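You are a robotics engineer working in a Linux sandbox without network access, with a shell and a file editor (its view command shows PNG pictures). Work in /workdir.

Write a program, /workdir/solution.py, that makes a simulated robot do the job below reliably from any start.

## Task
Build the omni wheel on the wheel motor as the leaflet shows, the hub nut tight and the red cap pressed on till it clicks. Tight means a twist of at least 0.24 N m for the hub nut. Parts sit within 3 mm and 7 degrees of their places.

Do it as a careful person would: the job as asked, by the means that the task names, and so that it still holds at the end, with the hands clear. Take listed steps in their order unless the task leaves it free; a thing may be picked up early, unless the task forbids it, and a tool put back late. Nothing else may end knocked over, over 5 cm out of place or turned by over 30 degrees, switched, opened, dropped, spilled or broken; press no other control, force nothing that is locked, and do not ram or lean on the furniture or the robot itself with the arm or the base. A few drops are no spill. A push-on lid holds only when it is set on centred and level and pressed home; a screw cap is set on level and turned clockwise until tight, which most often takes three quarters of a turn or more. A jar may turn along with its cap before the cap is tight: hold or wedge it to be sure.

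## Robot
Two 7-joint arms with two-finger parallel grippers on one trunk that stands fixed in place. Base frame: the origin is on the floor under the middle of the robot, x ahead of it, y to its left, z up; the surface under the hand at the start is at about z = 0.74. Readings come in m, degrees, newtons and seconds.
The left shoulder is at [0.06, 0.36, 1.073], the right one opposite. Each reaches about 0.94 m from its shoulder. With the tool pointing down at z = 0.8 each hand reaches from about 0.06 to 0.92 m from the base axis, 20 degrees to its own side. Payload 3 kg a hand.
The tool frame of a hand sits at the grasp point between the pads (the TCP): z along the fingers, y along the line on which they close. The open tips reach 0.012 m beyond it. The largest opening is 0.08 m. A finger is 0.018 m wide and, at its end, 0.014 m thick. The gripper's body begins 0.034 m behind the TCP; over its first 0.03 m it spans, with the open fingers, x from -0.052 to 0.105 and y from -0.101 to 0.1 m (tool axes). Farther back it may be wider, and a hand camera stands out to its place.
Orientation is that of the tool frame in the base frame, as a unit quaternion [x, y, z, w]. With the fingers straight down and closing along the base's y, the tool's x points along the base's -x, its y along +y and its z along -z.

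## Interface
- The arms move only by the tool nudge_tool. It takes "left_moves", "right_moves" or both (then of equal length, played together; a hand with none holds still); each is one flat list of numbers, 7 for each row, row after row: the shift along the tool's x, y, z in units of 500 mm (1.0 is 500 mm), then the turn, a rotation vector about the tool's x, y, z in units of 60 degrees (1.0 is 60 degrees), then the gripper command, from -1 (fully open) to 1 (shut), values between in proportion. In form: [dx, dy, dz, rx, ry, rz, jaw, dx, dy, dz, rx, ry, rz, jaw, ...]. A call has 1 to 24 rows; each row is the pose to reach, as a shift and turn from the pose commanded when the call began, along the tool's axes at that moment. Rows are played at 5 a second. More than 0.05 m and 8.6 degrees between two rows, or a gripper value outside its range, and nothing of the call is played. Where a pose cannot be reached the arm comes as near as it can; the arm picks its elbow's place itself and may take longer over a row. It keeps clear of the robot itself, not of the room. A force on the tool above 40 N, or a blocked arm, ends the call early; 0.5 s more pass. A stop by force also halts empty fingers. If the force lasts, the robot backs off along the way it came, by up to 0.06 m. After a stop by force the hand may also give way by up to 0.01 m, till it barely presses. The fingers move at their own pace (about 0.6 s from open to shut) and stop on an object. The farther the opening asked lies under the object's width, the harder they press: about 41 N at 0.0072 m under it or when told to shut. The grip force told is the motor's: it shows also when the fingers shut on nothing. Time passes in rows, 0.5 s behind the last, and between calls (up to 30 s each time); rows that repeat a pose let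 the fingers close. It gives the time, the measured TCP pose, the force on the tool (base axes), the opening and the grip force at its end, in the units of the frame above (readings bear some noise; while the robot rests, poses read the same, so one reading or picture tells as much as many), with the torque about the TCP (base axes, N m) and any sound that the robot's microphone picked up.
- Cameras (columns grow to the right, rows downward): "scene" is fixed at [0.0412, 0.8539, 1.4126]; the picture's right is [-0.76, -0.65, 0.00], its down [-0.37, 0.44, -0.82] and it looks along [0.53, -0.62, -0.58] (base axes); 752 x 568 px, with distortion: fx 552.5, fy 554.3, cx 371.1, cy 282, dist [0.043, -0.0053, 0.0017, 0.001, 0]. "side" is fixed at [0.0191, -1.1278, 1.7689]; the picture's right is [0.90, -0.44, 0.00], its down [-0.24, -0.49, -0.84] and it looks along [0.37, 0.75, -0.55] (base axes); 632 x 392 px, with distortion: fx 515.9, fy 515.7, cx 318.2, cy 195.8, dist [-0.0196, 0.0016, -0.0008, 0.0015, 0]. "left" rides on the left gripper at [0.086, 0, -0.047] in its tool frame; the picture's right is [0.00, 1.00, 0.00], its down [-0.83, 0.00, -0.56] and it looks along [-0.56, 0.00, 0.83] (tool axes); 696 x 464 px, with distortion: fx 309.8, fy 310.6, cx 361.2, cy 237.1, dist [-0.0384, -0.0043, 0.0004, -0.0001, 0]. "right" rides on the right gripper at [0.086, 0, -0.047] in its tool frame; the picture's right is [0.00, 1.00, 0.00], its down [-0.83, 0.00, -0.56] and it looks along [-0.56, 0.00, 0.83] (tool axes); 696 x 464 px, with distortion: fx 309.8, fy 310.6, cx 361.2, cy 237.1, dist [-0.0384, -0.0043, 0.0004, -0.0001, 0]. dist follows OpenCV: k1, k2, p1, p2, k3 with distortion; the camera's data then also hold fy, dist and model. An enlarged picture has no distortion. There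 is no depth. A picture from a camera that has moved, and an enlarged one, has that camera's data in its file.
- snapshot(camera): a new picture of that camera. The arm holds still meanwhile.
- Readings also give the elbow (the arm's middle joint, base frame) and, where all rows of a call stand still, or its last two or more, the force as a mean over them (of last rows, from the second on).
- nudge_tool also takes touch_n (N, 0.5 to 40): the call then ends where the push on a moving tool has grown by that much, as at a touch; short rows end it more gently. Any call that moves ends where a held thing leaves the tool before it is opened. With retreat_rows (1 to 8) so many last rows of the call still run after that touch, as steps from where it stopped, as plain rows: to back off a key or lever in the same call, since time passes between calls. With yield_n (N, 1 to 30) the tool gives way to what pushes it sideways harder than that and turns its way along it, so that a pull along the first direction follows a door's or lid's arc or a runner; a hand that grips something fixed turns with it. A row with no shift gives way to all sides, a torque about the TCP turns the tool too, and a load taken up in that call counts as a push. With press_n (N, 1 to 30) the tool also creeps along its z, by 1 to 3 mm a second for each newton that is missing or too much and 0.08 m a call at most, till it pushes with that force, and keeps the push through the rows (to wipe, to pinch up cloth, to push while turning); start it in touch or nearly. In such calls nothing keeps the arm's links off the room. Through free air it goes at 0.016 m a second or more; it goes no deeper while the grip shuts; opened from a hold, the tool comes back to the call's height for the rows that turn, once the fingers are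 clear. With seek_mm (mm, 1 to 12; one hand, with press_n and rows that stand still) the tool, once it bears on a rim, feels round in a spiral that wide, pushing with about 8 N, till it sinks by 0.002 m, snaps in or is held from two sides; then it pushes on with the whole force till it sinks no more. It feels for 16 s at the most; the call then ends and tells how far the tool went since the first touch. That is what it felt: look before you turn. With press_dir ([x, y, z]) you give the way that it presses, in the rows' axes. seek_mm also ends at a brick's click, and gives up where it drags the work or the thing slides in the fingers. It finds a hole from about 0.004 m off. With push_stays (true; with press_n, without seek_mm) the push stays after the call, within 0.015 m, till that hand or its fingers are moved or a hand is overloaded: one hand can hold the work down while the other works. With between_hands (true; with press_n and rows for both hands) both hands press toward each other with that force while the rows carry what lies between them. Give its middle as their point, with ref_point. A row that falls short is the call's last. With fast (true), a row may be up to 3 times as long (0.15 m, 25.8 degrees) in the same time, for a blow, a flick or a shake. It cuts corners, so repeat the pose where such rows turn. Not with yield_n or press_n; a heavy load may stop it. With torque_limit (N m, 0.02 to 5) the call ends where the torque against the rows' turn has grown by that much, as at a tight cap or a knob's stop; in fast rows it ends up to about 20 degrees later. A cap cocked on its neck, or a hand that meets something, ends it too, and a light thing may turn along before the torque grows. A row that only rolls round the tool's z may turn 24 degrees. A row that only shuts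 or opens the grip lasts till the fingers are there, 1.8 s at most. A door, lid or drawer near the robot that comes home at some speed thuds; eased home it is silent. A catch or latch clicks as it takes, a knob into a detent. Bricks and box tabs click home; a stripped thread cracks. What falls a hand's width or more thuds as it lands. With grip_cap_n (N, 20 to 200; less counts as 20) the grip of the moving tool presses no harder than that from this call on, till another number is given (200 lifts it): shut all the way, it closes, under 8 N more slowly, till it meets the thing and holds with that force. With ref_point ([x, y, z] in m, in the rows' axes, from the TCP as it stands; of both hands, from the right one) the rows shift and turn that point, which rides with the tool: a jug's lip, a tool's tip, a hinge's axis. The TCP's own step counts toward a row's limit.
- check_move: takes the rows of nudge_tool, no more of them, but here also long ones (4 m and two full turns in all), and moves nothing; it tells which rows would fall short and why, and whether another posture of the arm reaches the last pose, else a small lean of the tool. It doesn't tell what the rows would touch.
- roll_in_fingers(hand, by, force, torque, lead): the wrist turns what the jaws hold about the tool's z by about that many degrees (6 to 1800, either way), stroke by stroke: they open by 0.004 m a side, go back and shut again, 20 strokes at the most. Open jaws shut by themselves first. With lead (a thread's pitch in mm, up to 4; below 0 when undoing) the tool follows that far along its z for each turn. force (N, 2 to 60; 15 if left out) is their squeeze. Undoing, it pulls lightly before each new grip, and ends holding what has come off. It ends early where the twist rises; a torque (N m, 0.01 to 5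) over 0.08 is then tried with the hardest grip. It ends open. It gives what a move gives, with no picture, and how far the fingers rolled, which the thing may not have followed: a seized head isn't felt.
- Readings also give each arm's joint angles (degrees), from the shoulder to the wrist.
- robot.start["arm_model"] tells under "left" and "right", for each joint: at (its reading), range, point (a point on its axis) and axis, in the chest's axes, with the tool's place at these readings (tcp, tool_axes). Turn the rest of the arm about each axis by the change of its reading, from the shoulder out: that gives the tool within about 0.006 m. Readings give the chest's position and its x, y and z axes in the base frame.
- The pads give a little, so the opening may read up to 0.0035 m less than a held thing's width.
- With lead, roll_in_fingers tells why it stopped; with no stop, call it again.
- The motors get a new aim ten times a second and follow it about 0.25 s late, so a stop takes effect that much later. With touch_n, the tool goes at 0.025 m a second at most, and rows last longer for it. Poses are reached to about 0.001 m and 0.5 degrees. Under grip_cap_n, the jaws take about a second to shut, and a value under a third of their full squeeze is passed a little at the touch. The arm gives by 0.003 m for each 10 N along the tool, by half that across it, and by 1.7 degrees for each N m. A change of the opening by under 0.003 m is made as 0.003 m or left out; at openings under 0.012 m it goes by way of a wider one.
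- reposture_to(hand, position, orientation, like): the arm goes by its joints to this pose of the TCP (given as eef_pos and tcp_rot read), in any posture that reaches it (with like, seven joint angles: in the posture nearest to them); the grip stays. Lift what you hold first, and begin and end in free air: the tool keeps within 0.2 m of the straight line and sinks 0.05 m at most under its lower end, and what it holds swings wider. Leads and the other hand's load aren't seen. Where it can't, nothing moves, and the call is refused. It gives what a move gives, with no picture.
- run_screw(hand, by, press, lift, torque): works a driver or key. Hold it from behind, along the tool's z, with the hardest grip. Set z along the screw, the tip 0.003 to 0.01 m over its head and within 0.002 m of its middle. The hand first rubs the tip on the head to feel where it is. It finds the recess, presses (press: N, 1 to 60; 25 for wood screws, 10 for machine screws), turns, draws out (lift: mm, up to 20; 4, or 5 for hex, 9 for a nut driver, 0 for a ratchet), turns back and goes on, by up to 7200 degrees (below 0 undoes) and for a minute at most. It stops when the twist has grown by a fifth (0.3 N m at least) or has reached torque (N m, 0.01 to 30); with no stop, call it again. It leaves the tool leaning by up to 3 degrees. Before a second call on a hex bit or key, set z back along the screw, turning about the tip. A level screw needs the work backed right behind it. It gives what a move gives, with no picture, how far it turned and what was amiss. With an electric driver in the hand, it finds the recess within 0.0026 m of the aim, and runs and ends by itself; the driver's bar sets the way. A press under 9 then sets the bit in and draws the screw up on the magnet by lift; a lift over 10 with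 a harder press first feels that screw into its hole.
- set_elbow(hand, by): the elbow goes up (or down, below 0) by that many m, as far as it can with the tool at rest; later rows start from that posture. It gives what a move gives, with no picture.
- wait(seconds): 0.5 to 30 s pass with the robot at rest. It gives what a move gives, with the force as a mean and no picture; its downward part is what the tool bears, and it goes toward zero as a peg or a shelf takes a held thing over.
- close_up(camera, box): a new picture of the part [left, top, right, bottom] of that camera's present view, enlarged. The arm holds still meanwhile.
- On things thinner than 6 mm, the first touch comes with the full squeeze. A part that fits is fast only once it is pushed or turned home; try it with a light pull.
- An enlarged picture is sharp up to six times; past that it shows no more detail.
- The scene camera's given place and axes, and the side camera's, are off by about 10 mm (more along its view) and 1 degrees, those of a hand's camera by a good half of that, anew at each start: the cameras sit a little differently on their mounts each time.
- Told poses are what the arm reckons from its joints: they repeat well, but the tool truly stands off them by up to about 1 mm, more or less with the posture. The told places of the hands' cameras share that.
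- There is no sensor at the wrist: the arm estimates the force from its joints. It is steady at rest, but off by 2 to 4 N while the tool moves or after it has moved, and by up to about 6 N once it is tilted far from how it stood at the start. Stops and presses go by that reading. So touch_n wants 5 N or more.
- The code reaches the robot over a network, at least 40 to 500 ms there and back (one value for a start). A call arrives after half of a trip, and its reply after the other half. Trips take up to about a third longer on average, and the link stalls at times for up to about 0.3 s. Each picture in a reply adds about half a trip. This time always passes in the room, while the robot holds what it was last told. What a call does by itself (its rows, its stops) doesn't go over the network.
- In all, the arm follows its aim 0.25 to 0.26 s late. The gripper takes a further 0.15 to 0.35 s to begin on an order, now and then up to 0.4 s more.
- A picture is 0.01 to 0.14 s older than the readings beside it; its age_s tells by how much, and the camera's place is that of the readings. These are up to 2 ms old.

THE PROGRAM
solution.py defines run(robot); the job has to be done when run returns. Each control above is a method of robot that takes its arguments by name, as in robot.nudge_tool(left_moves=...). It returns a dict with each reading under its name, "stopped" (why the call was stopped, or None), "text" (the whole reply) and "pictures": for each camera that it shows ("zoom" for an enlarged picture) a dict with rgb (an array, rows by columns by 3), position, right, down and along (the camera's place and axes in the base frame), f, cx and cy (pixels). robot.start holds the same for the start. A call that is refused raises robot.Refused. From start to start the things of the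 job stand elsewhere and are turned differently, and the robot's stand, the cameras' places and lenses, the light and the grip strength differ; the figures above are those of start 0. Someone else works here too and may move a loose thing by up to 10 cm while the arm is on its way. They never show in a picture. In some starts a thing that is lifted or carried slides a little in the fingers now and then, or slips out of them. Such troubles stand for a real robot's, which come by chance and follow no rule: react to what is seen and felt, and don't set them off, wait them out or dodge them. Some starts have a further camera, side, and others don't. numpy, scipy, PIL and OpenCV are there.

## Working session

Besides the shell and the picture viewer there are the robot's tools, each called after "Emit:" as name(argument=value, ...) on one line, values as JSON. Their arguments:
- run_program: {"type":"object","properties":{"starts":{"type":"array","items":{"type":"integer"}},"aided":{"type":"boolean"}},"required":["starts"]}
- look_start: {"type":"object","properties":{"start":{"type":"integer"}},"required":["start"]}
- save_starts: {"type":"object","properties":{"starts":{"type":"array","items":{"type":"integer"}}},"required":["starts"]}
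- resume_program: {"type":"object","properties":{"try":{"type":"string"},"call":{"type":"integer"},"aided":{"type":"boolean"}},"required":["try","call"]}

Start 0 reads:
clock: 0.0
left_eef_pos: [0.5365, 0.2183, 1.1193]
left_tcp_rot: [0.002, 1.0, 0.001, 0.0]
left_contact_force: [0.0, 0.0, 0.0]
left_moment: [0.0, 0.0, 0.0]
left_opening: 0.08
left_gripper_force: 0.0
left_joint angles: [9.9, -10.7, 6.3, 123.4, 1.2, 67.2, 15.5]
left_elbow: [0.0799, 0.3472, 1.399]
right_eef_pos: [0.558, -0.14, 1.1508]
right_tcp_rot: [0.0, 1.0, 0.0, 0.0]
right_contact_force: [0.0, 0.0, 0.0]
right_moment: [0.0, 0.0, 0.0]
right_opening: 0.08
right_gripper_force: 0.0
right_joint angles: [18.7, -3.1, 5.0, 110.4, 0.3, 72.7, 23.6]
right_elbow: [0.1191, -0.332, 1.3931]
chest position: [-0.0, 0.0001, 1.073]
chest axes: [[1.0, -0.0002, 0.0], [0.0002, 1.0, 0.0], [0.0, 0.0, 1.0]]
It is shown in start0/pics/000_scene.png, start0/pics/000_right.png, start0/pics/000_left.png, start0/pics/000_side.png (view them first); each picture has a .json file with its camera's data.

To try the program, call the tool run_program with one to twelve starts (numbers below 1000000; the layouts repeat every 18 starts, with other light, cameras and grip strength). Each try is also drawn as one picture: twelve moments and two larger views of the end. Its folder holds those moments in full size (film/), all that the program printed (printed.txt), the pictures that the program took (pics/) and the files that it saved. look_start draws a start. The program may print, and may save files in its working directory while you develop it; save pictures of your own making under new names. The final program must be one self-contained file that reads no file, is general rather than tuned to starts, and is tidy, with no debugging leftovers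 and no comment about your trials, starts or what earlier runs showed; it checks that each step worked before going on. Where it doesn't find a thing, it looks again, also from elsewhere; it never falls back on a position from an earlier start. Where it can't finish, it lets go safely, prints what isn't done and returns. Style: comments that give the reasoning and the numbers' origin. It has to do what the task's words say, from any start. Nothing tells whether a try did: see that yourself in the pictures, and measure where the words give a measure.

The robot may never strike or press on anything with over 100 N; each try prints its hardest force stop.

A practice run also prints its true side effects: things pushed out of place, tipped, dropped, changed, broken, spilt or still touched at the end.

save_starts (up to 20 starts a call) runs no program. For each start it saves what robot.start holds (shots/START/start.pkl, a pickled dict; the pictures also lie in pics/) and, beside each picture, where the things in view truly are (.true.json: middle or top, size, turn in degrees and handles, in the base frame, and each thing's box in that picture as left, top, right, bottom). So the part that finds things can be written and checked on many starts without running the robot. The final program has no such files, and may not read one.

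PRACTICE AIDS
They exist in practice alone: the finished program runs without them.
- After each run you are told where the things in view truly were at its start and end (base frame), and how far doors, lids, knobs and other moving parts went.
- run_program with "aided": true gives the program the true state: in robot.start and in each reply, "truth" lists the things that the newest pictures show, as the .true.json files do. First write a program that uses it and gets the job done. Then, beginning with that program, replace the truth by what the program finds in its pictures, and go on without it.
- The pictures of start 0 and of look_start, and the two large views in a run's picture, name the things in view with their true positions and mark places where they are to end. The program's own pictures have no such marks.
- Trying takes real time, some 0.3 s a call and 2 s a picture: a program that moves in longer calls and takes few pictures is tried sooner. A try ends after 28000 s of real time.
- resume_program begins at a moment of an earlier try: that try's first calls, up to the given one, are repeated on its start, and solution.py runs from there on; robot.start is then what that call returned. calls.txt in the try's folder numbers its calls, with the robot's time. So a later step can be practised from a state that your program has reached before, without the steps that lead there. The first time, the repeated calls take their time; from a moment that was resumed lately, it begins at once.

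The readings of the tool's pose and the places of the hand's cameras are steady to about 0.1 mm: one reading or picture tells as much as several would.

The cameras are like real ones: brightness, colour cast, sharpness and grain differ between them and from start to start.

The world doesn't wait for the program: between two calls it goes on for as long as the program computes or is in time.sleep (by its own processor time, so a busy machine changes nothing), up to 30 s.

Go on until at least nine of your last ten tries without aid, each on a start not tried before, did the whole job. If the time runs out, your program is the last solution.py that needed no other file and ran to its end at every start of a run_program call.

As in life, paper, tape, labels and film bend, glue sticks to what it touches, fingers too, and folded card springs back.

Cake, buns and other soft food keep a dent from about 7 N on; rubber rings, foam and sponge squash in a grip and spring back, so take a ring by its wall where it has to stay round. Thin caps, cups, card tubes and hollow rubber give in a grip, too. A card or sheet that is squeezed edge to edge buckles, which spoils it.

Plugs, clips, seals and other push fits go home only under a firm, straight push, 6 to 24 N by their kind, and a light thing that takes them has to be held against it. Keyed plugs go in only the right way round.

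```bash
cd /workdir; ls -laR . | head -50; cat start0/pics/*.json; nproc; free -g; python3 -c "import cv2, scipy, numpy; print(cv2.__version__, scipy.__version__, numpy.__version__)"
```

```text
.:
total 16
drwxr-xr-x  4 agent agent 4096 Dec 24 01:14 .
drwxr-xr-x 22 root  root  4096 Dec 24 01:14 ..
drwxr-xr-x  2 agent agent 4096 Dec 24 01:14 pics
drwxr-xr-x  3 agent agent 4096 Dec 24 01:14 start0

./pics:
total 8
drwxr-xr-x 2 agent agent 4096 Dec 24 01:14 .
drwxr-xr-x 4 agent agent 4096 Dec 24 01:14 ..

./start0:
total 12
drwxr-xr-x 3 agent agent 4096 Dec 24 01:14 .
drwxr-xr-x 4 agent agent 4096 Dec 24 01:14 ..
drwxr-xr-x 2 agent agent 4096 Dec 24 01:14 pics

./start0/pics:
total 1696
drwxr-xr-x 2 agent agent   4096 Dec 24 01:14 .
drwxr-xr-x 3 agent agent   4096 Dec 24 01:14 ..
-rw-r--r-- 1 agent agent    275 Jan  1  1970 000_left.json
-rw-r--r-- 1 agent agent 384175 Jan  1  1970 000_left.png
-rw-r--r-- 1 agent agent    277 Jan  1  1970 000_right.json
-rw-r--r-- 1 agent agent 487494 Jan  1  1970 000_right.png
-rw-r--r-- 1 agent agent    275 Jan  1  1970 000_scene.json
-rw-r--r-- 1 agent agent 514425 Jan  1  1970 000_scene.png
-rw-r--r-- 1 agent agent    277 Jan  1  1970 000_side.json
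-rw-r--r-- 1 agent agent 317953 Jan  1  1970 000_side.png
{"position": [0.4508, 0.2186, 1.1658], "right": [0.0034, 1.0, 0.0002], "down": [0.8265, -0.0029, 0.5628], "along": [0.5628, -0.0017, -0.8265], "f": 309.8, "cx": 361.2, "cy": 237.1, "fy": 310.6, "dist": [-0.0384, -0.0043, 0.0004, -0.0001, 0], "model": "radial", "age_s": 0.03}{"position": [0.4713, -0.1403, 1.1978], "right": [0.0006, 1.0, -0.0014], "down": [0.8264, 0.0003, 0.5631], "along": [0.5631, -0.0015, -0.8264], "f": 309.8, "cx": 361.2, "cy": 237.1, "fy": 310.6, "dist": [-0.0384, -0.0043, 0.0004, -0.0001, 0], "model": "radial", "age_s": 0.024}{"position": [0.0412, 0.8539, 1.4126], "right": [-0.7621, -0.6475, 0.0], "down": [-0.3745, 0.4408, -0.8157], "along": [0.5282, -0.6217, -0.5784], "f": 552.5, "cx": 371.1, "cy": 282.0, "fy": 554.3, "dist": [0.043, -0.0053, 0.0017, 0.001, 0], "model": "radial", "age_s": 0.027}{"position": [0.0191, -1.1278, 1.7689], "right": [0.8982, -0.4395, 0.0], "down": [-0.2409, -0.4922, -0.8365], "along": [0.3676, 0.7513, -0.548], "f": 515.9, "cx": 318.2, "cy": 195.8, "fy": 515.7, "dist": [-0.0196, 0.0016, -0.0008, 0.0015, 0], "model": "radial", "age_s": 0.038}2
               total        used        free      shared  buff/cache   available
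Mem:               3           0           3           0           0           3
Swap:              0           0           0
4.12.0 1.16.1 2.3.5
```

View /workdir/start0/pics/000_scene.png

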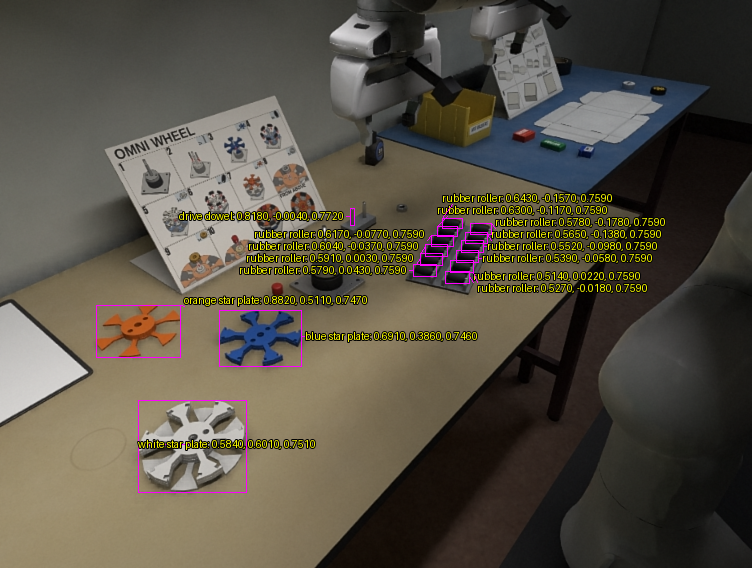

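View /workdir/start0/pics/000_right.png

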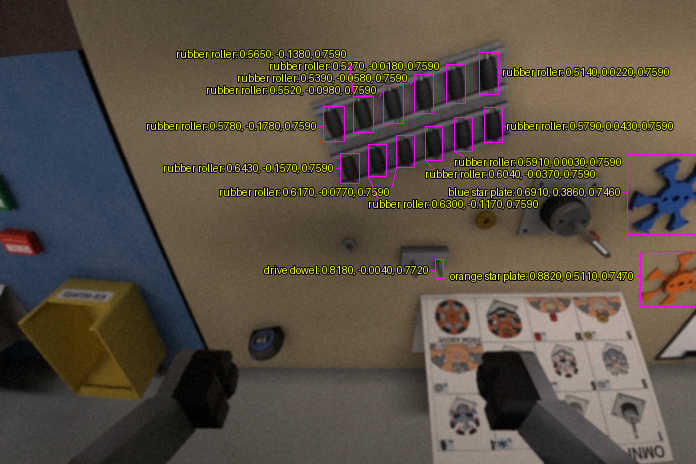

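View /workdir/start0/pics/000_left.png

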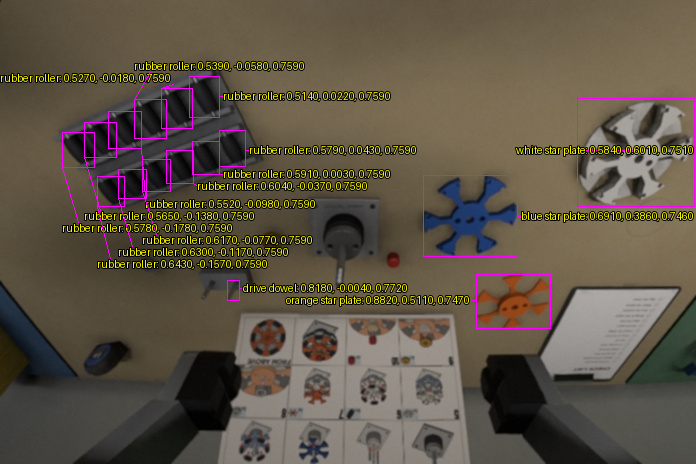

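View /workdir/start0/pics/000_side.png

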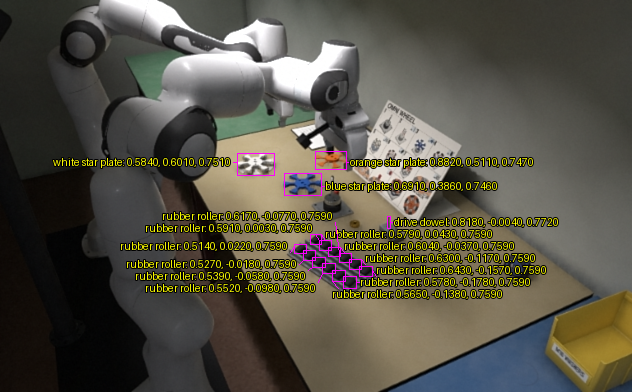

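Emit:
save_starts(starts=[0,1,2,3,4,5,6,7,8,9,10,11,12,13,14,15,16,17])

```text
shots/0: start.pkl, pics/000_scene.true.json, pics/000_right.true.json, pics/000_left.true.json, pics/000_side.true.json
shots/1: start.pkl, pics/000_scene.true.json, pics/000_right.true.json, pics/000_left.true.json, pics/000_side.true.json
shots/2: start.pkl, pics/000_scene.true.json, pics/000_right.true.json, pics/000_left.true.json, pics/000_side.true.json
shots/3: start.pkl, pics/000_scene.true.json, pics/000_right.true.json, pics/000_left.true.json, pics/000_side.true.json
shots/4: start.pkl, pics/000_scene.true.json, pics/000_right.true.json, pics/000_left.true.json, pics/000_side.true.json
shots/5: start.pkl, pics/000_scene.true.json, pics/000_right.true.json, pics/000_left.true.json, pics/000_side.true.json
shots/6: start.pkl, pics/000_scene.true.json, pics/000_right.true.json, pics/000_left.true.json, pics/000_side.true.json
shots/7: start.pkl, pics/000_scene.true.json, pics/000_right.true.json, pics/000_left.true.json, pics/000_side.true.json
shots/8: start.pkl, pics/000_scene.true.json, pics/000_right.true.json, pics/000_left.true.json, pics/000_side.true.json
shots/9: start.pkl, pics/000_scene.true.json, pics/000_right.true.json, pics/000_left.true.json, pics/000_side.true.json
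shots/10: start.pkl, pics/000_scene.true.json, pics/000_right.true.json, pics/000_left.true.json, pics/000_side.true.json
shots/11: start.pkl, pics/000_scene.true.json, pics/000_right.true.json, pics/000_left.true.json, pics/000_side.true.json
shots/12: start.pkl, pics/000_scene.true.json, pics/000_right.true.json, pics/000_left.true.json, pics/000_side.true.json
shots/13: start.pkl, pics/000_scene.true.json, pics/000_right.true.json, pics/000_left.true.json, pics/000_side.true.json
shots/14: start.pkl, pics/000_scene.true.json, pics/000_right.true.json, pics/000_left.true.json, pics/000_side.true.json
shots/15: start.pkl, pics/000_scene.true.json, pics/000_right.true.json, pics/000_left.true.json, pics/000_side.true.json
shots/16: start.pkl, pics/000_scene.true.json, pics/000_right.true.json, pics/000_left.true.json, pics/000_side.true.json
shots/17: start.pkl, pics/000_scene.true.json, pics/000_right.true.json, pics/000_left.true.json, pics/000_side.true.json
```

```bash
cd /workdir; ls shots shots/0 shots/0/pics; cat shots/0/pics/*scene*.true.json
```

```text
shots:
0
1
10
11
12
13
14
15
16
17
2
3
4
5
6
7
8
9

shots/0:
pics
start.pkl

shots/0/pics:
000_left.json
000_left.png
000_left.true.json
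000_right.json
000_right.png
000_right.true.json
000_scene.json
000_scene.png
000_scene.true.json
000_side.json
000_side.png
000_side.true.json
{"time_s": 0.0, "things": [{"name": "blue star plate", "centre": [0.691, 0.386, 0.746], "size": [0.144, 0.139, 0.012], "yaw": 96.0, "tilt": 0, "foot_top_z": [0.74, 0.752], "box": [219, 310, 301, 366]}, {"name": "white star plate", "centre": [0.584, 0.601, 0.751], "size": [0.144, 0.144, 0.022], "yaw": -107.0, "tilt": 0, "foot_top_z": [0.74, 0.762], "box": [138, 400, 246, 492]}, {"name": "orange star plate", "centre": [0.882, 0.511, 0.747], "size": [0.139, 0.144, 0.014], "yaw": -74.0, "tilt": 0, "foot_top_z": [0.74, 0.754], "box": [96, 305, 180, 357]}, {"name": "rubber roller", "centre": [0.514, 0.022, 0.759], "size": [0.048, 0.022, 0.022], "yaw": 18.0, "tilt": 11, "foot_top_z": [0.747, 0.772], "box": [445, 271, 469, 283]}, {"name": "rubber roller", "centre": [0.527, -0.018, 0.759], "size": [0.048, 0.022, 0.022], "yaw": 18.0, "tilt": 11, "foot_top_z": [0.747, 0.772], "box": [450, 260, 473, 272]}, {"name": "rubber roller", "centre": [0.539, -0.058, 0.759], "size": [0.048, 0.022, 0.022], "yaw": 18.0, "tilt": 11, "foot_top_z": [0.747, 0.772], "box": [456, 250, 478, 262]}, {"name": "rubber roller", "centre": [0.552, -0.098, 0.759], "size": [0.048, 0.022, 0.022], "yaw": 18.0, "tilt": 11, "foot_top_z": [0.747, 0.772], "box": [461, 240, 483, 252]}, {"name": "rubber roller", "centre": [0.565, -0.138, 0.759], "size": [0.048, 0.022, 0.022], "yaw": 18.0, "tilt": 11, "foot_top_z": [0.747, 0.772], "box": [465, 232, 487, 243]}, {"name": "rubber roller", "centre": [0.578, -0.178, 0.759], "size": [0.048, 0.022, 0.022], "yaw": 18.0, "tilt": 11, "foot_top_z": [0.747, 0.772], "box": [470, 223, 491, 234]}, {"name": "rubber roller", "centre": [0.579, 0.043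, 0.759], "size": [0.048, 0.022, 0.022], "yaw": 18.0, "tilt": 11, "foot_top_z": [0.747, 0.772], "box": [413, 264, 436, 276]}, {"name": "rubber roller", "centre": [0.591, 0.003, 0.759], "size": [0.048, 0.022, 0.022], "yaw": 18.0, "tilt": 11, "foot_top_z": [0.747, 0.772], "box": [420, 253, 442, 265]}, {"name": "rubber roller", "centre": [0.604, -0.037, 0.759], "size": [0.048, 0.022, 0.022], "yaw": 18.0, "tilt": 11, "foot_top_z": [0.747, 0.772], "box": [425, 244, 447, 256]}, {"name": "rubber roller", "centre": [0.617, -0.077, 0.759], "size": [0.048, 0.022, 0.022], "yaw": 18.0, "tilt": 11, "foot_top_z": [0.747, 0.772], "box": [431, 235, 453, 246]}, {"name": "rubber roller", "centre": [0.63, -0.117, 0.759], "size": [0.048, 0.022, 0.022], "yaw": 18.0, "tilt": 11, "foot_top_z": [0.747, 0.772], "box": [437, 226, 457, 236]}, {"name": "rubber roller", "centre": [0.643, -0.157, 0.759], "size": [0.048, 0.022, 0.022], "yaw": 18.0, "tilt": 11, "foot_top_z": [0.747, 0.772], "box": [442, 218, 462, 228]}, {"name": "drive dowel", "centre": [0.818, -0.004, 0.772], "size": [0.008, 0.008, 0.056], "yaw": -89.0, "tilt": 0, "foot_top_z": [0.744, 0.8], "box": [350, 208, 354, 225]}]}
```

```bash
cd /workdir; python3 -c "
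import json,glob,pickle
for s in range(18):
    seen={}
    for f in glob.glob(f'shots/{s}/pics/*.true.json'):
        for t in json.load(open(f))['things']:
            seen[(t['name'],tuple(t['centre']))]=t
    print('start',s)
    n=0
    for k,t in seen.items():
        if 'roller' in k[0]:
            n+=1
            if n not in(1,12): continue
        print('   ',{a:b for a,b in t.items() if a!='box'})
    print('   rollers',n)
d=pickle.load(open('shots/0/start.pkl','rb'))
for k,v in d.items():
    if k!='pictures': print(k,v)
print({k:(v if k!='rgb' else v.shape) for k,v in d['pictures']['left'].items()})
"
```

```text
start 0
    {'name': 'blue star plate', 'centre': [0.691, 0.386, 0.746], 'size': [0.144, 0.139, 0.012], 'yaw': 96.0, 'tilt': 0, 'foot_top_z': [0.74, 0.752]}
    {'name': 'white star plate', 'centre': [0.584, 0.601, 0.751], 'size': [0.144, 0.144, 0.022], 'yaw': -107.0, 'tilt': 0, 'foot_top_z': [0.74, 0.762]}
    {'name': 'orange star plate', 'centre': [0.882, 0.511, 0.747], 'size': [0.139, 0.144, 0.014], 'yaw': -74.0, 'tilt': 0, 'foot_top_z': [0.74, 0.754]}
    {'name': 'rubber roller', 'centre': [0.514, 0.022, 0.759], 'size': [0.048, 0.022, 0.022], 'yaw': 18.0, 'tilt': 11, 'foot_top_z': [0.747, 0.772]}
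    {'name': 'rubber roller', 'centre': [0.643, -0.157, 0.759], 'size': [0.048, 0.022, 0.022], 'yaw': 18.0, 'tilt': 11, 'foot_top_z': [0.747, 0.772]}
    {'name': 'drive dowel', 'centre': [0.818, -0.004, 0.772], 'size': [0.008, 0.008, 0.056], 'yaw': -89.0, 'tilt': 0, 'foot_top_z': [0.744, 0.8]}
   rollers 12
start 1
    {'name': 'blue star plate', 'centre': [0.478, 0.143, 0.746], 'size': [0.144, 0.139, 0.012], 'yaw': -64.0, 'tilt': 0, 'foot_top_z': [0.74, 0.752]}
    {'name': 'white star plate', 'centre': [0.493, 0.356, 0.751], 'size': [0.144, 0.144, 0.022], 'yaw': -99.0, 'tilt': 0, 'foot_top_z': [0.74, 0.762]}
    {'name': 'orange star plate', 'centre': [0.732, 0.248, 0.747], 'size': [0.139, 0.144, 0.014], 'yaw': 156.0, 'tilt': 0, 'foot_top_z': [0.74, 0.754]}
    {'name': 'rubber roller', 'centre': [0.565, -0.174, 0.759], 'size': [0.048, 0.022, 0.022], 'yaw': -2.0, 'tilt': 11, 'foot_top_z': [0.747, 0.772]}
    {'name': 'rubber roller', 'centre': [0.625, -0.386, 0.759], 'size': [0.048, 0.022, 0.022], 'yaw': -2.0, 'tilt': 11, 'foot_top_z': [0.747, 0.772]}
    {'name': 'drive dowel', 'centre': [0.712, -0.333, 0.772], 'size': [0.008, 0.008, 0.056], 'yaw': -54.0, 'tilt': 0, 'foot_top_z': [0.744, 0.8]}
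   rollers 12
start 2
    {'name': 'blue star plate', 'centre': [0.517, 0.227, 0.746], 'size': [0.144, 0.139, 0.012], 'yaw': 90.0, 'tilt': 0, 'foot_top_z': [0.74, 0.752]}
    {'name': 'white star plate', 'centre': [0.557, 0.484, 0.751], 'size': [0.144, 0.144, 0.022], 'yaw': -107.0, 'tilt': 0, 'foot_top_z': [0.74, 0.762]}
    {'name': 'orange star plate', 'centre': [0.767, 0.384, 0.747], 'size': [0.139, 0.144, 0.014], 'yaw': -74.0, 'tilt': 0, 'foot_top_z': [0.74, 0.754]}
    {'name': 'rubber roller', 'centre': [0.507, -0.005, 0.759], 'size': [0.048, 0.022, 0.022], 'yaw': 4.0, 'tilt': 11, 'foot_top_z': [0.747, 0.772]}
    {'name': 'rubber roller', 'centre': [0.589, -0.209, 0.759], 'size': [0.048, 0.022, 0.022], 'yaw': 4.0, 'tilt': 11, 'foot_top_z': [0.747, 0.772]}
    {'name': 'drive dowel', 'centre': [0.716, -0.111, 0.772], 'size': [0.008, 0.008, 0.056], 'yaw': -95.0, 'tilt': 0, 'foot_top_z': [0.744, 0.8]}
   rollers 12
start 3
    {'name': 'blue star plate', 'centre': [0.458, 0.175, 0.746], 'size': [0.144, 0.139, 0.012], 'yaw': 85.0, 'tilt': 0, 'foot_top_z': [0.74, 0.752]}
    {'name': 'white star plate', 'centre': [0.534, 0.472, 0.751], 'size': [0.144, 0.144, 0.022], 'yaw': 91.0, 'tilt': 0, 'foot_top_z': [0.74, 0.762]}
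    {'name': 'orange star plate', 'centre': [0.668, 0.28, 0.747], 'size': [0.139, 0.144, 0.014], 'yaw': -83.0, 'tilt': 0, 'foot_top_z': [0.74, 0.754]}
    {'name': 'rubber roller', 'centre': [0.494, -0.147, 0.759], 'size': [0.048, 0.022, 0.022], 'yaw': 8.0, 'tilt': 11, 'foot_top_z': [0.747, 0.772]}
    {'name': 'rubber roller', 'centre': [0.591, -0.345, 0.759], 'size': [0.048, 0.022, 0.022], 'yaw': 8.0, 'tilt': 11, 'foot_top_z': [0.747, 0.772]}
    {'name': 'drive dowel', 'centre': [0.69, -0.14, 0.772], 'size': [0.008, 0.008, 0.056], 'yaw': -59.0, 'tilt': 0, 'foot_top_z': [0.744, 0.8]}
   rollers 12
start 4
    {'name': 'blue star plate', 'centre': [0.625, 0.246, 0.746], 'size': [0.144, 0.139, 0.012], 'yaw': 149.0, 'tilt': 0, 'foot_top_z': [0.74, 0.752]}
    {'name': 'white star plate', 'centre': [0.633, 0.461, 0.751], 'size': [0.144, 0.144, 0.022], 'yaw': -138.0, 'tilt': 0, 'foot_top_z': [0.74, 0.762]}
    {'name': 'orange star plate', 'centre': [0.911, 0.338, 0.747], 'size': [0.139, 0.144, 0.014], 'yaw': -61.0, 'tilt': 0, 'foot_top_z': [0.74, 0.754]}
    {'name': 'rubber roller', 'centre': [0.615, -0.15, 0.759], 'size': [0.048, 0.022, 0.022], 'yaw': 7.0, 'tilt': 11, 'foot_top_z': [0.747, 0.772]}
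    {'name': 'rubber roller', 'centre': [0.706, -0.351, 0.759], 'size': [0.048, 0.022, 0.022], 'yaw': 7.0, 'tilt': 11, 'foot_top_z': [0.747, 0.772]}
    {'name': 'drive dowel', 'centre': [0.798, -0.249, 0.772], 'size': [0.008, 0.008, 0.056], 'yaw': -82.0, 'tilt': 0, 'foot_top_z': [0.744, 0.8]}
   rollers 12
start 5
    {'name': 'blue star plate', 'centre': [0.436, 0.177, 0.746], 'size': [0.144, 0.139, 0.012], 'yaw': -100.0, 'tilt': 0, 'foot_top_z': [0.74, 0.752]}
    {'name': 'white star plate', 'centre': [0.478, 0.422, 0.751], 'size': [0.144, 0.144, 0.022], 'yaw': 93.0, 'tilt': 0, 'foot_top_z': [0.74, 0.762]}
    {'name': 'orange star plate', 'centre': [0.745, 0.294, 0.747], 'size': [0.139, 0.144, 0.014], 'yaw': 99.0, 'tilt': 0, 'foot_top_z': [0.74, 0.754]}
    {'name': 'rubber roller', 'centre': [0.52, -0.048, 0.759], 'size': [0.048, 0.022, 0.022], 'yaw': -14.0, 'tilt': 11, 'foot_top_z': [0.747, 0.772]}
    {'name': 'rubber roller', 'centre': [0.537, -0.268, 0.759], 'size': [0.048, 0.022, 0.022], 'yaw': -14.0, 'tilt': 11, 'foot_top_z': [0.747, 0.772]}
    {'name': 'drive dowel', 'centre': [0.673, -0.276, 0.772], 'size': [0.008, 0.008, 0.056], 'yaw': -62.0, 'tilt': 0, 'foot_top_z': [0.744, 0.8]}
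   rollers 12
start 6
    {'name': 'blue star plate', 'centre': [0.535, 0.37, 0.746], 'size': [0.144, 0.139, 0.012], 'yaw': -90.0, 'tilt': 0, 'foot_top_z': [0.74, 0.752]}
    {'name': 'white star plate', 'centre': [0.368, 0.46, 0.751], 'size': [0.144, 0.144, 0.022], 'yaw': 178.0, 'tilt': 0, 'foot_top_z': [0.74, 0.762]}
    {'name': 'orange star plate', 'centre': [0.692, 0.49, 0.747], 'size': [0.139, 0.144, 0.014], 'yaw': -89.0, 'tilt': 0, 'foot_top_z': [0.74, 0.754]}
    {'name': 'rubber roller', 'centre': [0.498, -0.004, 0.759], 'size': [0.048, 0.022, 0.022], 'yaw': 3.0, 'tilt': 11, 'foot_top_z': [0.747, 0.772]}
    {'name': 'rubber roller', 'centre': [0.575, -0.211, 0.759], 'size': [0.048, 0.022, 0.022], 'yaw': 3.0, 'tilt': 11, 'foot_top_z': [0.747, 0.772]}
    {'name': 'drive dowel', 'centre': [0.761, -0.108, 0.772], 'size': [0.008, 0.008, 0.056], 'yaw': -114.0, 'tilt': 0, 'foot_top_z': [0.744, 0.8]}
   rollers 12
start 7
    {'name': 'blue star plate', 'centre': [0.628, 0.198, 0.746], 'size': [0.144, 0.139, 0.012], 'yaw': 98.0, 'tilt': 0, 'foot_top_z': [0.74, 0.752]}
    {'name': 'white star plate', 'centre': [0.595, 0.502, 0.751], 'size': [0.144, 0.144, 0.022], 'yaw': -151.0, 'tilt': 0, 'foot_top_z': [0.74, 0.762]}
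    {'name': 'orange star plate', 'centre': [0.866, 0.356, 0.747], 'size': [0.139, 0.144, 0.014], 'yaw': 90.0, 'tilt': 0, 'foot_top_z': [0.74, 0.754]}
    {'name': 'rubber roller', 'centre': [0.562, -0.083, 0.759], 'size': [0.048, 0.022, 0.022], 'yaw': 9.0, 'tilt': 11, 'foot_top_z': [0.747, 0.772]}
    {'name': 'rubber roller', 'centre': [0.662, -0.28, 0.759], 'size': [0.048, 0.022, 0.022], 'yaw': 9.0, 'tilt': 11, 'foot_top_z': [0.747, 0.772]}
    {'name': 'drive dowel', 'centre': [0.752, -0.135, 0.772], 'size': [0.008, 0.008, 0.056], 'yaw': -69.0, 'tilt': 0, 'foot_top_z': [0.744, 0.8]}
   rollers 12
start 8
    {'name': 'blue star plate', 'centre': [0.441, 0.176, 0.746], 'size': [0.144, 0.139, 0.012], 'yaw': 35.0, 'tilt': 0, 'foot_top_z': [0.74, 0.752]}
    {'name': 'white star plate', 'centre': [0.378, 0.465, 0.751], 'size': [0.144, 0.144, 0.022], 'yaw': -105.0, 'tilt': 0, 'foot_top_z': [0.74, 0.762]}
    {'name': 'orange star plate', 'centre': [0.637, 0.353, 0.747], 'size': [0.139, 0.144, 0.014], 'yaw': -170.0, 'tilt': 0, 'foot_top_z': [0.74, 0.754]}
    {'name': 'rubber roller', 'centre': [0.345, -0.032, 0.759], 'size': [0.048, 0.022, 0.022], 'yaw': 31.0, 'tilt': 11, 'foot_top_z': [0.747, 0.772]}
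    {'name': 'rubber roller', 'centre': [0.513, -0.175, 0.759], 'size': [0.048, 0.022, 0.022], 'yaw': 31.0, 'tilt': 11, 'foot_top_z': [0.747, 0.772]}
    {'name': 'drive dowel', 'centre': [0.645, -0.199, 0.772], 'size': [0.008, 0.008, 0.056], 'yaw': -105.0, 'tilt': 0, 'foot_top_z': [0.744, 0.8]}
   rollers 12
start 9
    {'name': 'blue star plate', 'centre': [0.51, 0.289, 0.746], 'size': [0.144, 0.139, 0.012], 'yaw': -165.0, 'tilt': 0, 'foot_top_z': [0.74, 0.752]}
    {'name': 'white star plate', 'centre': [0.475, 0.508, 0.751], 'size': [0.144, 0.144, 0.022], 'yaw': 86.0, 'tilt': 0, 'foot_top_z': [0.74, 0.762]}
    {'name': 'orange star plate', 'centre': [0.721, 0.405, 0.747], 'size': [0.139, 0.144, 0.014], 'yaw': -76.0, 'tilt': 0, 'foot_top_z': [0.74, 0.754]}
    {'name': 'rubber roller', 'centre': [0.575, -0.013, 0.759], 'size': [0.048, 0.022, 0.022], 'yaw': -16.0, 'tilt': 11, 'foot_top_z': [0.747, 0.772]}
    {'name': 'rubber roller', 'centre': [0.582, -0.234, 0.759], 'size': [0.048, 0.022, 0.022], 'yaw': -16.0, 'tilt': 11, 'foot_top_z': [0.747, 0.772]}
    {'name': 'drive dowel', 'centre': [0.75, -0.123, 0.772], 'size': [0.008, 0.008, 0.056], 'yaw': -96.0, 'tilt': 0, 'foot_top_z': [0.744, 0.8]}
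   rollers 12
start 10
    {'name': 'blue star plate', 'centre': [0.67, 0.223, 0.746], 'size': [0.144, 0.139, 0.012], 'yaw': 3.0, 'tilt': 0, 'foot_top_z': [0.74, 0.752]}
    {'name': 'white star plate', 'centre': [0.572, 0.428, 0.751], 'size': [0.144, 0.144, 0.022], 'yaw': -61.0, 'tilt': 0, 'foot_top_z': [0.74, 0.762]}
    {'name': 'orange star plate', 'centre': [0.851, 0.233, 0.747], 'size': [0.139, 0.144, 0.014], 'yaw': 177.0, 'tilt': 0, 'foot_top_z': [0.74, 0.754]}
    {'name': 'rubber roller', 'centre': [0.633, -0.107, 0.759], 'size': [0.048, 0.022, 0.022], 'yaw': -20.0, 'tilt': 11, 'foot_top_z': [0.747, 0.772]}
    {'name': 'rubber roller', 'centre': [0.624, -0.327, 0.759], 'size': [0.048, 0.022, 0.022], 'yaw': -20.0, 'tilt': 11, 'foot_top_z': [0.747, 0.772]}
    {'name': 'drive dowel', 'centre': [0.814, -0.133, 0.772], 'size': [0.008, 0.008, 0.056], 'yaw': -103.0, 'tilt': 0, 'foot_top_z': [0.744, 0.8]}
   rollers 12
start 11
    {'name': 'blue star plate', 'centre': [0.566, 0.305, 0.746], 'size': [0.144, 0.139, 0.012], 'yaw': -96.0, 'tilt': 0, 'foot_top_z': [0.74, 0.752]}
    {'name': 'white star plate', 'centre': [0.372, 0.4, 0.751], 'size': [0.144, 0.144, 0.022], 'yaw': 22.0, 'tilt': 0, 'foot_top_z': [0.74, 0.762]}
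    {'name': 'orange star plate', 'centre': [0.822, 0.378, 0.747], 'size': [0.139, 0.144, 0.014], 'yaw': 113.0, 'tilt': 0, 'foot_top_z': [0.74, 0.754]}
    {'name': 'rubber roller', 'centre': [0.511, -0.015, 0.759], 'size': [0.048, 0.022, 0.022], 'yaw': -12.0, 'tilt': 11, 'foot_top_z': [0.747, 0.772]}
    {'name': 'rubber roller', 'centre': [0.533, -0.235, 0.759], 'size': [0.048, 0.022, 0.022], 'yaw': -12.0, 'tilt': 11, 'foot_top_z': [0.747, 0.772]}
    {'name': 'drive dowel', 'centre': [0.738, -0.069, 0.772], 'size': [0.008, 0.008, 0.056], 'yaw': -78.0, 'tilt': 0, 'foot_top_z': [0.744, 0.8]}
   rollers 12
start 12
    {'name': 'blue star plate', 'centre': [0.438, 0.185, 0.746], 'size': [0.144, 0.139, 0.012], 'yaw': 170.0, 'tilt': 0, 'foot_top_z': [0.74, 0.752]}
    {'name': 'white star plate', 'centre': [0.573, 0.44, 0.751], 'size': [0.144, 0.144, 0.022], 'yaw': 178.0, 'tilt': 0, 'foot_top_z': [0.74, 0.762]}
    {'name': 'orange star plate', 'centre': [0.63, 0.238, 0.747], 'size': [0.139, 0.144, 0.014], 'yaw': -104.0, 'tilt': 0, 'foot_top_z': [0.74, 0.754]}
    {'name': 'rubber roller', 'centre': [0.485, -0.1, 0.759], 'size': [0.048, 0.022, 0.022], 'yaw': -9.0, 'tilt': 11, 'foot_top_z': [0.747, 0.772]}
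    {'name': 'rubber roller', 'centre': [0.52, -0.318, 0.759], 'size': [0.048, 0.022, 0.022], 'yaw': -9.0, 'tilt': 11, 'foot_top_z': [0.747, 0.772]}
    {'name': 'drive dowel', 'centre': [0.83, -0.176, 0.772], 'size': [0.008, 0.008, 0.056], 'yaw': -97.0, 'tilt': 0, 'foot_top_z': [0.744, 0.8]}
   rollers 12
start 13
    {'name': 'blue star plate', 'centre': [0.426, 0.197, 0.746], 'size': [0.144, 0.139, 0.012], 'yaw': 47.0, 'tilt': 0, 'foot_top_z': [0.74, 0.752]}
    {'name': 'white star plate', 'centre': [0.423, 0.498, 0.751], 'size': [0.144, 0.144, 0.022], 'yaw': -75.0, 'tilt': 0, 'foot_top_z': [0.74, 0.762]}
    {'name': 'orange star plate', 'centre': [0.675, 0.395, 0.747], 'size': [0.139, 0.144, 0.014], 'yaw': -117.0, 'tilt': 0, 'foot_top_z': [0.74, 0.754]}
    {'name': 'rubber roller', 'centre': [0.433, -0.038, 0.759], 'size': [0.048, 0.022, 0.022], 'yaw': -13.0, 'tilt': 11, 'foot_top_z': [0.747, 0.772]}
    {'name': 'rubber roller', 'centre': [0.45, -0.258, 0.759], 'size': [0.048, 0.022, 0.022], 'yaw': -13.0, 'tilt': 11, 'foot_top_z': [0.747, 0.772]}
    {'name': 'drive dowel', 'centre': [0.669, -0.159, 0.772], 'size': [0.008, 0.008, 0.056], 'yaw': -78.0, 'tilt': 0, 'foot_top_z': [0.744, 0.8]}
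   rollers 12
start 14
    {'name': 'blue star plate', 'centre': [0.481, 0.317, 0.746], 'size': [0.144, 0.139, 0.012], 'yaw': -112.0, 'tilt': 0, 'foot_top_z': [0.74, 0.752]}
    {'name': 'white star plate', 'centre': [0.785, 0.345, 0.751], 'size': [0.144, 0.144, 0.022], 'yaw': 73.0, 'tilt': 0, 'foot_top_z': [0.74, 0.762]}
    {'name': 'orange star plate', 'centre': [0.748, 0.528, 0.747], 'size': [0.139, 0.144, 0.014], 'yaw': 89.0, 'tilt': 0, 'foot_top_z': [0.74, 0.754]}
    {'name': 'rubber roller', 'centre': [0.493, 0.122, 0.759], 'size': [0.048, 0.022, 0.022], 'yaw': 2.0, 'tilt': 11, 'foot_top_z': [0.747, 0.772]}
    {'name': 'rubber roller', 'centre': [0.567, -0.086, 0.759], 'size': [0.048, 0.022, 0.022], 'yaw': 2.0, 'tilt': 11, 'foot_top_z': [0.747, 0.772]}
    {'name': 'drive dowel', 'centre': [0.811, -0.088, 0.772], 'size': [0.008, 0.008, 0.056], 'yaw': -128.0, 'tilt': 0, 'foot_top_z': [0.744, 0.8]}
   rollers 12
start 15
    {'name': 'blue star plate', 'centre': [0.495, 0.245, 0.746], 'size': [0.144, 0.139, 0.012], 'yaw': 115.0, 'tilt': 0, 'foot_top_z': [0.74, 0.752]}
    {'name': 'white star plate', 'centre': [0.495, 0.531, 0.751], 'size': [0.144, 0.144, 0.022], 'yaw': -14.0, 'tilt': 0, 'foot_top_z': [0.74, 0.762]}
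    {'name': 'orange star plate', 'centre': [0.682, 0.418, 0.747], 'size': [0.139, 0.144, 0.014], 'yaw': -7.0, 'tilt': 0, 'foot_top_z': [0.74, 0.754]}
    {'name': 'rubber roller', 'centre': [0.579, -0.081, 0.759], 'size': [0.048, 0.022, 0.022], 'yaw': -12.0, 'tilt': 11, 'foot_top_z': [0.747, 0.772]}
    {'name': 'rubber roller', 'centre': [0.603, -0.3, 0.759], 'size': [0.048, 0.022, 0.022], 'yaw': -12.0, 'tilt': 11, 'foot_top_z': [0.747, 0.772]}
    {'name': 'drive dowel', 'centre': [0.733, -0.219, 0.772], 'size': [0.008, 0.008, 0.056], 'yaw': -83.0, 'tilt': 0, 'foot_top_z': [0.744, 0.8]}
   rollers 12
start 16
    {'name': 'blue star plate', 'centre': [0.468, 0.152, 0.746], 'size': [0.144, 0.139, 0.012], 'yaw': -85.0, 'tilt': 0, 'foot_top_z': [0.74, 0.752]}
    {'name': 'white star plate', 'centre': [0.414, 0.436, 0.751], 'size': [0.144, 0.144, 0.022], 'yaw': 164.0, 'tilt': 0, 'foot_top_z': [0.74, 0.762]}
    {'name': 'orange star plate', 'centre': [0.772, 0.307, 0.747], 'size': [0.139, 0.144, 0.014], 'yaw': -21.0, 'tilt': 0, 'foot_top_z': [0.74, 0.754]}
    {'name': 'rubber roller', 'centre': [0.452, -0.162, 0.759], 'size': [0.048, 0.022, 0.022], 'yaw': 32.0, 'tilt': 11, 'foot_top_z': [0.747, 0.772]}
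    {'name': 'rubber roller', 'centre': [0.621, -0.304, 0.759], 'size': [0.048, 0.022, 0.022], 'yaw': 32.0, 'tilt': 11, 'foot_top_z': [0.747, 0.772]}
    {'name': 'drive dowel', 'centre': [0.741, -0.282, 0.772], 'size': [0.008, 0.008, 0.056], 'yaw': -103.0, 'tilt': 0, 'foot_top_z': [0.744, 0.8]}
   rollers 12
start 17
    {'name': 'blue star plate', 'centre': [0.352, 0.238, 0.746], 'size': [0.144, 0.139, 0.012], 'yaw': -33.0, 'tilt': 0, 'foot_top_z': [0.74, 0.752]}
    {'name': 'white star plate', 'centre': [0.391, 0.55, 0.751], 'size': [0.144, 0.144, 0.022], 'yaw': 142.0, 'tilt': 0, 'foot_top_z': [0.74, 0.762]}
    {'name': 'orange star plate', 'centre': [0.666, 0.448, 0.747], 'size': [0.139, 0.144, 0.014], 'yaw': -6.0, 'tilt': 0, 'foot_top_z': [0.74, 0.754]}
    {'name': 'rubber roller', 'centre': [0.529, 0.088, 0.759], 'size': [0.048, 0.022, 0.022], 'yaw': -5.0, 'tilt': 11, 'foot_top_z': [0.747, 0.772]}
    {'name': 'rubber roller', 'centre': [0.578, -0.127, 0.759], 'size': [0.048, 0.022, 0.022], 'yaw': -5.0, 'tilt': 11, 'foot_top_z': [0.747, 0.772]}
    {'name': 'drive dowel', 'centre': [0.736, 0.009, 0.772], 'size': [0.008, 0.008, 0.056], 'yaw': -119.0, 'tilt': 0, 'foot_top_z': [0.744, 0.8]}
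   rollers 12
stopped None
text clock: 0.0
left_eef_pos: [0.5365, 0.2183, 1.1193]
left_tcp_rot: [0.002, 1.0, 0.001, 0.0]
left_contact_force: [0.0, 0.0, 0.0]
left_moment: [0.0, 0.0, 0.0]
left_opening: 0.08
left_gripper_force: 0.0
left_joint angles: [9.9, -10.7, 6.3, 123.4, 1.2, 67.2, 15.5]
left_elbow: [0.0799, 0.3472, 1.399]
right_eef_pos: [0.558, -0.14, 1.1508]
right_tcp_rot: [0.0, 1.0, 0.0, 0.0]
right_contact_force: [0.0, 0.0, 0.0]
right_moment: [0.0, 0.0, 0.0]
right_opening: 0.08
right_gripper_force: 0.0
right_joint angles: [18.7, -3.1, 5.0, 110.4, 0.3, 72.7, 23.6]
right_elbow: [0.1191, -0.332, 1.3931]
chest position: [-0.0, 0.0001, 1.073]
chest axes: [[1.0, -0.0002, 0.0], [0.0002, 1.0, 0.0], [0.0, 0.0, 1.0]]
clock 0.0
left_eef_pos [0.5365, 0.2183, 1.1193]
left_tcp_rot [0.002, 1.0, 0.001, 0.0]
left_contact_force [0.0, 0.0, 0.0]
left_moment [0.0, 0.0, 0.0]
left_opening 0.08
left_gripper_force 0.0
left_joint angles [9.9, -10.7, 6.3, 123.4, 1.2, 67.2, 15.5]
left_elbow [0.0799, 0.3472, 1.399]
right_eef_pos [0.558, -0.14, 1.1508]
right_tcp_rot [0.0, 1.0, 0.0, 0.0]
right_contact_force [0.0, 0.0, 0.0]
right_moment [0.0, 0.0, 0.0]
right_opening 0.08
right_gripper_force 0.0
right_joint angles [18.7, -3.1, 5.0, 110.4, 0.3, 72.7, 23.6]
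right_elbow [0.1191, -0.332, 1.3931]
chest position [-0.0, 0.0001, 1.073]
chest axes [[1.0, -0.0002, 0.0], [0.0002, 1.0, 0.0], [0.0, 0.0, 1.0]]
arm_model {'left': {'at': [9.9, -10.69, 6.27, 123.39, 1.16, 67.24, 15.46], 'range': [[-164.0, 164.0], [-99.0, 99.0], [-164.0, 164.0], [6.0, 174.0], [-164.0, 164.0], [-33.0, 179.0], [-209.0, 119.0]], 'point': [[0.06, 0.36, 0.0], [0.06, 0.36, 0.0], [0.0023, 0.3701, 0.3105], [0.0801, 0.3474, 0.3257], [0.4514, 0.242, 0.2532], [0.4514, 0.242, 0.2532], [0.5362, 0.2184, 0.1462]], 'axis': [[0.0, 0.0, -1.0], [0.172, 0.9851, 0.0], [0.1827, -0.0319, -0.9826], [0.2766, 0.9608, 0.0202], [-0.8883, 0.2476, 0.3869], [0.2692, 0.9631, 0.0016], [-0.0005, -0.0016, 1.0]], 'slides': [False, False, False, False, False, False, False], 'tcp': [0.5363, 0.2186, 0.0462], 'tool_axes': [[-1.0, 0.0027, -0.0005], [0.0027, 1.0, 0.0016], [0.0005, 0.0016, -1.0]]}, 'right': {'at': [18.71, -3.14, 5.01, 110.37, 0.26, 72.71, 23.65], 'range': [[-164.0, 164.0], [-99.0, 99.0], [-164.0, 164.0], [6.0, 174.0], [-164.0, 164.0], [-33.0, 179.0], [-209.0, 119.0]], 'point': [[0.06, -0.36, 0.0], [0.06, -0.36, 0.0], [0.0436, -0.3655, 0.3155], [0.119, -0.3324, 0.32], [0.4773, -0.1753, 0.285], [0.4773, -0.1753, 0.285], [0.558, -0.14, 0.178]], 'axis': [[0.0, 0.0, 1.0], [-0.3208, 0.9472, 0.0], [-0.0518, -0.0175, 0.9985], [-0.4021, 0.9156, -0.0048], [0.875, 0.3827, -0.2965], [-0.4009, 0.9161, -0.0005], [0.0008, -0.0002, -1.0]], 'slides': [False, False, False, False, False, False, False], 'tcp': [0.5581, -0.14, 0.078], 'tool_axes': [[-1.0, 0.0003, -0.0008], [0.0002, 1.0, -0.0002], [0.0008, -0.0002, -1.0]]}}
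{'position': array([0.4508, 0.2186, 1.1658]), 'right': array([3.4e-03, 1.0e+00, 2.0e-04]), 'down': array([ 0.8265, -0.0029,  0.5628]), 'along': array([ 0.5628, -0.0017, -0.8265]), 'f': 309.8, 'cx': 361.2, 'cy': 237.1, 'fy': 310.6, 'dist': array([-0.0384, -0.0043,  0.0004, -0.0001,  0.    ]), 'model': 'radial', 'age_s': 0.03, 'rgb': (464, 696, 3)}
```

```bash
cd /workdir; cat > solution.py <<'E'
import numpy as np, json
from PIL import Image
def run(robot):
    print(robot.start.get('truth'))
    def cu(cam, box, name):
        r = robot.close_up(camera=cam, box=box)
        p = r['pictures']['zoom']
        print(name, {k:(v if k!='rgb' else v.shape) for k,v in p.items()})
        Image.fromarray(p['rgb']).save(name+'.png')
        return r
    r=cu('scene',[100,90,340,300],'leaf')
    print(r['text'])
    print(r.keys())
    cu('scene',[100,90,220,200],'leafa')
    cu('scene',[200,90,320,200],'leafb')
    cu('scene',[130,180,250,300],'leafc')
    cu('scene',[220,160,340,280],'leafd')
    cu('scene',[260,190,420,320],'motor')
    cu('left',[410,165,530,265],'blue')
    cu('left',[570,95,696,215],'white')
    cu('left',[460,260,570,340],'orange')
E
```

```text
(no output)
```

Emit:
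run_program(starts=[0], aided=true)

```text
start 0: the program ran to its end; ended at 4 s after 9 calls; force stops 0; side effects: none; picture: runs/002_start0/film.png
truly, at the start (base frame, m): blue star plate middle [0.691, 0.386, 0.746], turned 96.0 degrees; white star plate middle [0.584, 0.601, 0.751], turned -107.0 degrees; orange star plate middle [0.882, 0.511, 0.747], turned -74.0 degrees; rubber roller middle [0.514, 0.022, 0.759], turned 18.0 degrees; rubber roller middle [0.527, -0.018, 0.759], turned 18.0 degrees; rubber roller middle [0.539, -0.058, 0.759], turned 18.0 degrees; rubber roller middle [0.552, -0.098, 0.759], turned 18.0 degrees; rubber roller middle [0.565, -0.138, 0.759], turned 18.0 degrees; rubber roller middle [0.578, -0.178, 0.759], turned 18.0 degrees; rubber roller middle [0.579, 0.043, 0.759], turned 18.0 degrees; rubber roller middle [0.591, 0.003, 0.759], turned 18.0 degrees; rubber roller middle [0.604, -0.037, 0.759], turned 18.0 degrees; rubber roller middle [0.617, -0.077, 0.759], turned 18.0 degrees; rubber roller middle [0.63, -0.117, 0.759], turned 18.0 degrees; rubber roller middle [0.643, -0.157, 0.759], turned 18.0 degrees; drive dowel middle [0.818, -0.004, 0.772], turned -89.0 degrees
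truly, at the end (base frame, m): blue star plate middle [0.691, 0.386, 0.746], turned 96.0 degrees; white star plate middle [0.584, 0.601, 0.751], turned -107.0 degrees; orange star plate middle [0.882, 0.511, 0.747], turned -74.0 degrees; rubber roller middle [0.514, 0.022, 0.759], turned 18.0 degrees; rubber roller middle [0.527, -0.018, 0.759], turned 18.0 degrees; rubber roller middle [0.539, -0.058, 0.759], turned 18.0 degrees; rubber roller middle [0.552, -0.098, 0.759], turned 18.0 degrees; rubber roller middle [0.565, -0.138, 0.759], turned 18.0 degrees; rubber roller middle [0.578, -0.178, 0.759], turned 18.0 degrees; rubber roller middle [0.579, 0.043, 0.759], turned 18.0 degrees; rubber roller middle [0.591, 0.003, 0.759], turned 18.0 degrees; rubber roller middle [0.604, -0.037, 0.759], turned 18.0 degrees; rubber roller middle [0.617, -0.077, 0.759], turned 18.0 degrees; rubber roller middle [0.63, -0.117, 0.759], turned 18.0 degrees; rubber roller middle [0.643, -0.157, 0.759], turned 18.0 degrees; drive dowel middle [0.818, -0.004, 0.772], turned -89.0 degrees
array([0.0412, 0.8539, 1.4126]), 'right': array([-0.7621, -0.6475,  0.    ]), 'down': array([-0.3745,  0.4408, -0.8157]), 'along': array([ 0.5282, -0.6217, -0.5784]), 'f': 1501.4, 'cx': 783.3, 'cy': 518.3, 'age_s': 0.043, 'rgb': (567, 752, 3)}
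2.72 times; it has an f, cx and cy of its own
dict_keys(['stopped', 'text', '2.72 times; it has an f, cx and cy of its own', 'truth', 'pictures'])
leafa {'position': array([0.0412, 0.8539, 1.4126]), 'right': array([-0.7621, -0.6475,  0.    ]), 'down': array([-0.3745,  0.4408, -0.8157]), 'along': array([ 0.5282, -0.6217, -0.5784]), 'f': 2871.1, 'cx': 1464.5, 'cy': 989.1, 'age_s': 0.045, 'rgb': (567, 752, 3)}
leafb {'position': array([0.0412, 0.8539, 1.4126]), 'right': array([-0.7621, -0.6475,  0.    ]), 'down': array([-0.3745,  0.4408, -0.8157]), 'along': array([ 0.5282, -0.6217, -0.5784]), 'f': 2869.0, 'cx': 951.0, 'cy': 990.5, 'age_s': 0.016, 'rgb': (567, 752, 3)}
leafc {'position': array([0.0412, 0.8539, 1.4126]), 'right': array([-0.7621, -0.6475,  0.    ]), 'down': array([-0.3745,  0.4408, -0.8157]), 'along': array([ 0.5282, -0.6217, -0.5784]), 'f': 2625.5, 'cx': 1232.2, 'cy': 482.2, 'age_s': 0.038, 'rgb': (567, 752, 3)}
leafd {'position': array([0.0412, 0.8539, 1.4126]), 'right': array([-0.7621, -0.6475,  0.    ]), 'down': array([-0.3745,  0.4408, -0.8157]), 'along': array([ 0.5282, -0.6217, -0.5784]), 'f': 2622.0, 'cx': 807.3, 'cy': 576.6, 'age_s': 0.039, 'rgb': (567, 752, 3)}
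motor {'position': array([0.0412, 0.8539, 1.4126]), 'right': array([-0.7621, -0.6475,  0.    ]), 'down': array([-0.3745,  0.4408, -0.8157]), 'along': array([ 0.5282, -0.6217, -0.5784]), 'f': 2420.0, 'cx': 511.9, 'cy': 401.5, 'age_s': 0.027, 'rgb': (567, 752, 3)}
blue {'position': array([0.4508, 0.2187, 1.1658]), 'right': array([3.2e-03, 1.0e+00, 2.0e-04]), 'down': array([ 0.8266, -0.0027,  0.5628]), 'along': array([ 0.5628, -0.0016, -0.8266]), 'f': 1408.4, 'cx': -152.7, 'cy': 331.8, 'age_s': 0.037, 'rgb': (460, 696, 3)}
white {'position': array([0.4508, 0.2187, 1.1658]), 'right': array([3.2e-03, 1.0e+00, 2.0e-04]), 'down': array([ 0.8266, -0.0027,  0.5628]), 'along': array([ 0.5628, -0.0016, -0.8266]), 'f': 1090.1, 'cx': -662.3, 'cy': 538.9, 'age_s': 0.029, 'rgb': (460, 696, 3)}
orange {'position': array([0.4508, 0.2187, 1.1658]), 'right': array([3.1e-03, 1.0e+00, 2.0e-04]), 'down': array([ 0.8266, -0.0027,  0.5628]), 'along': array([ 0.5628, -0.0016, -0.8266]), 'f': 1733.0, 'cx': -528.2, 'cy': -128.3, 'age_s': 0.02, 'rgb': (460, 696, 3)}
```

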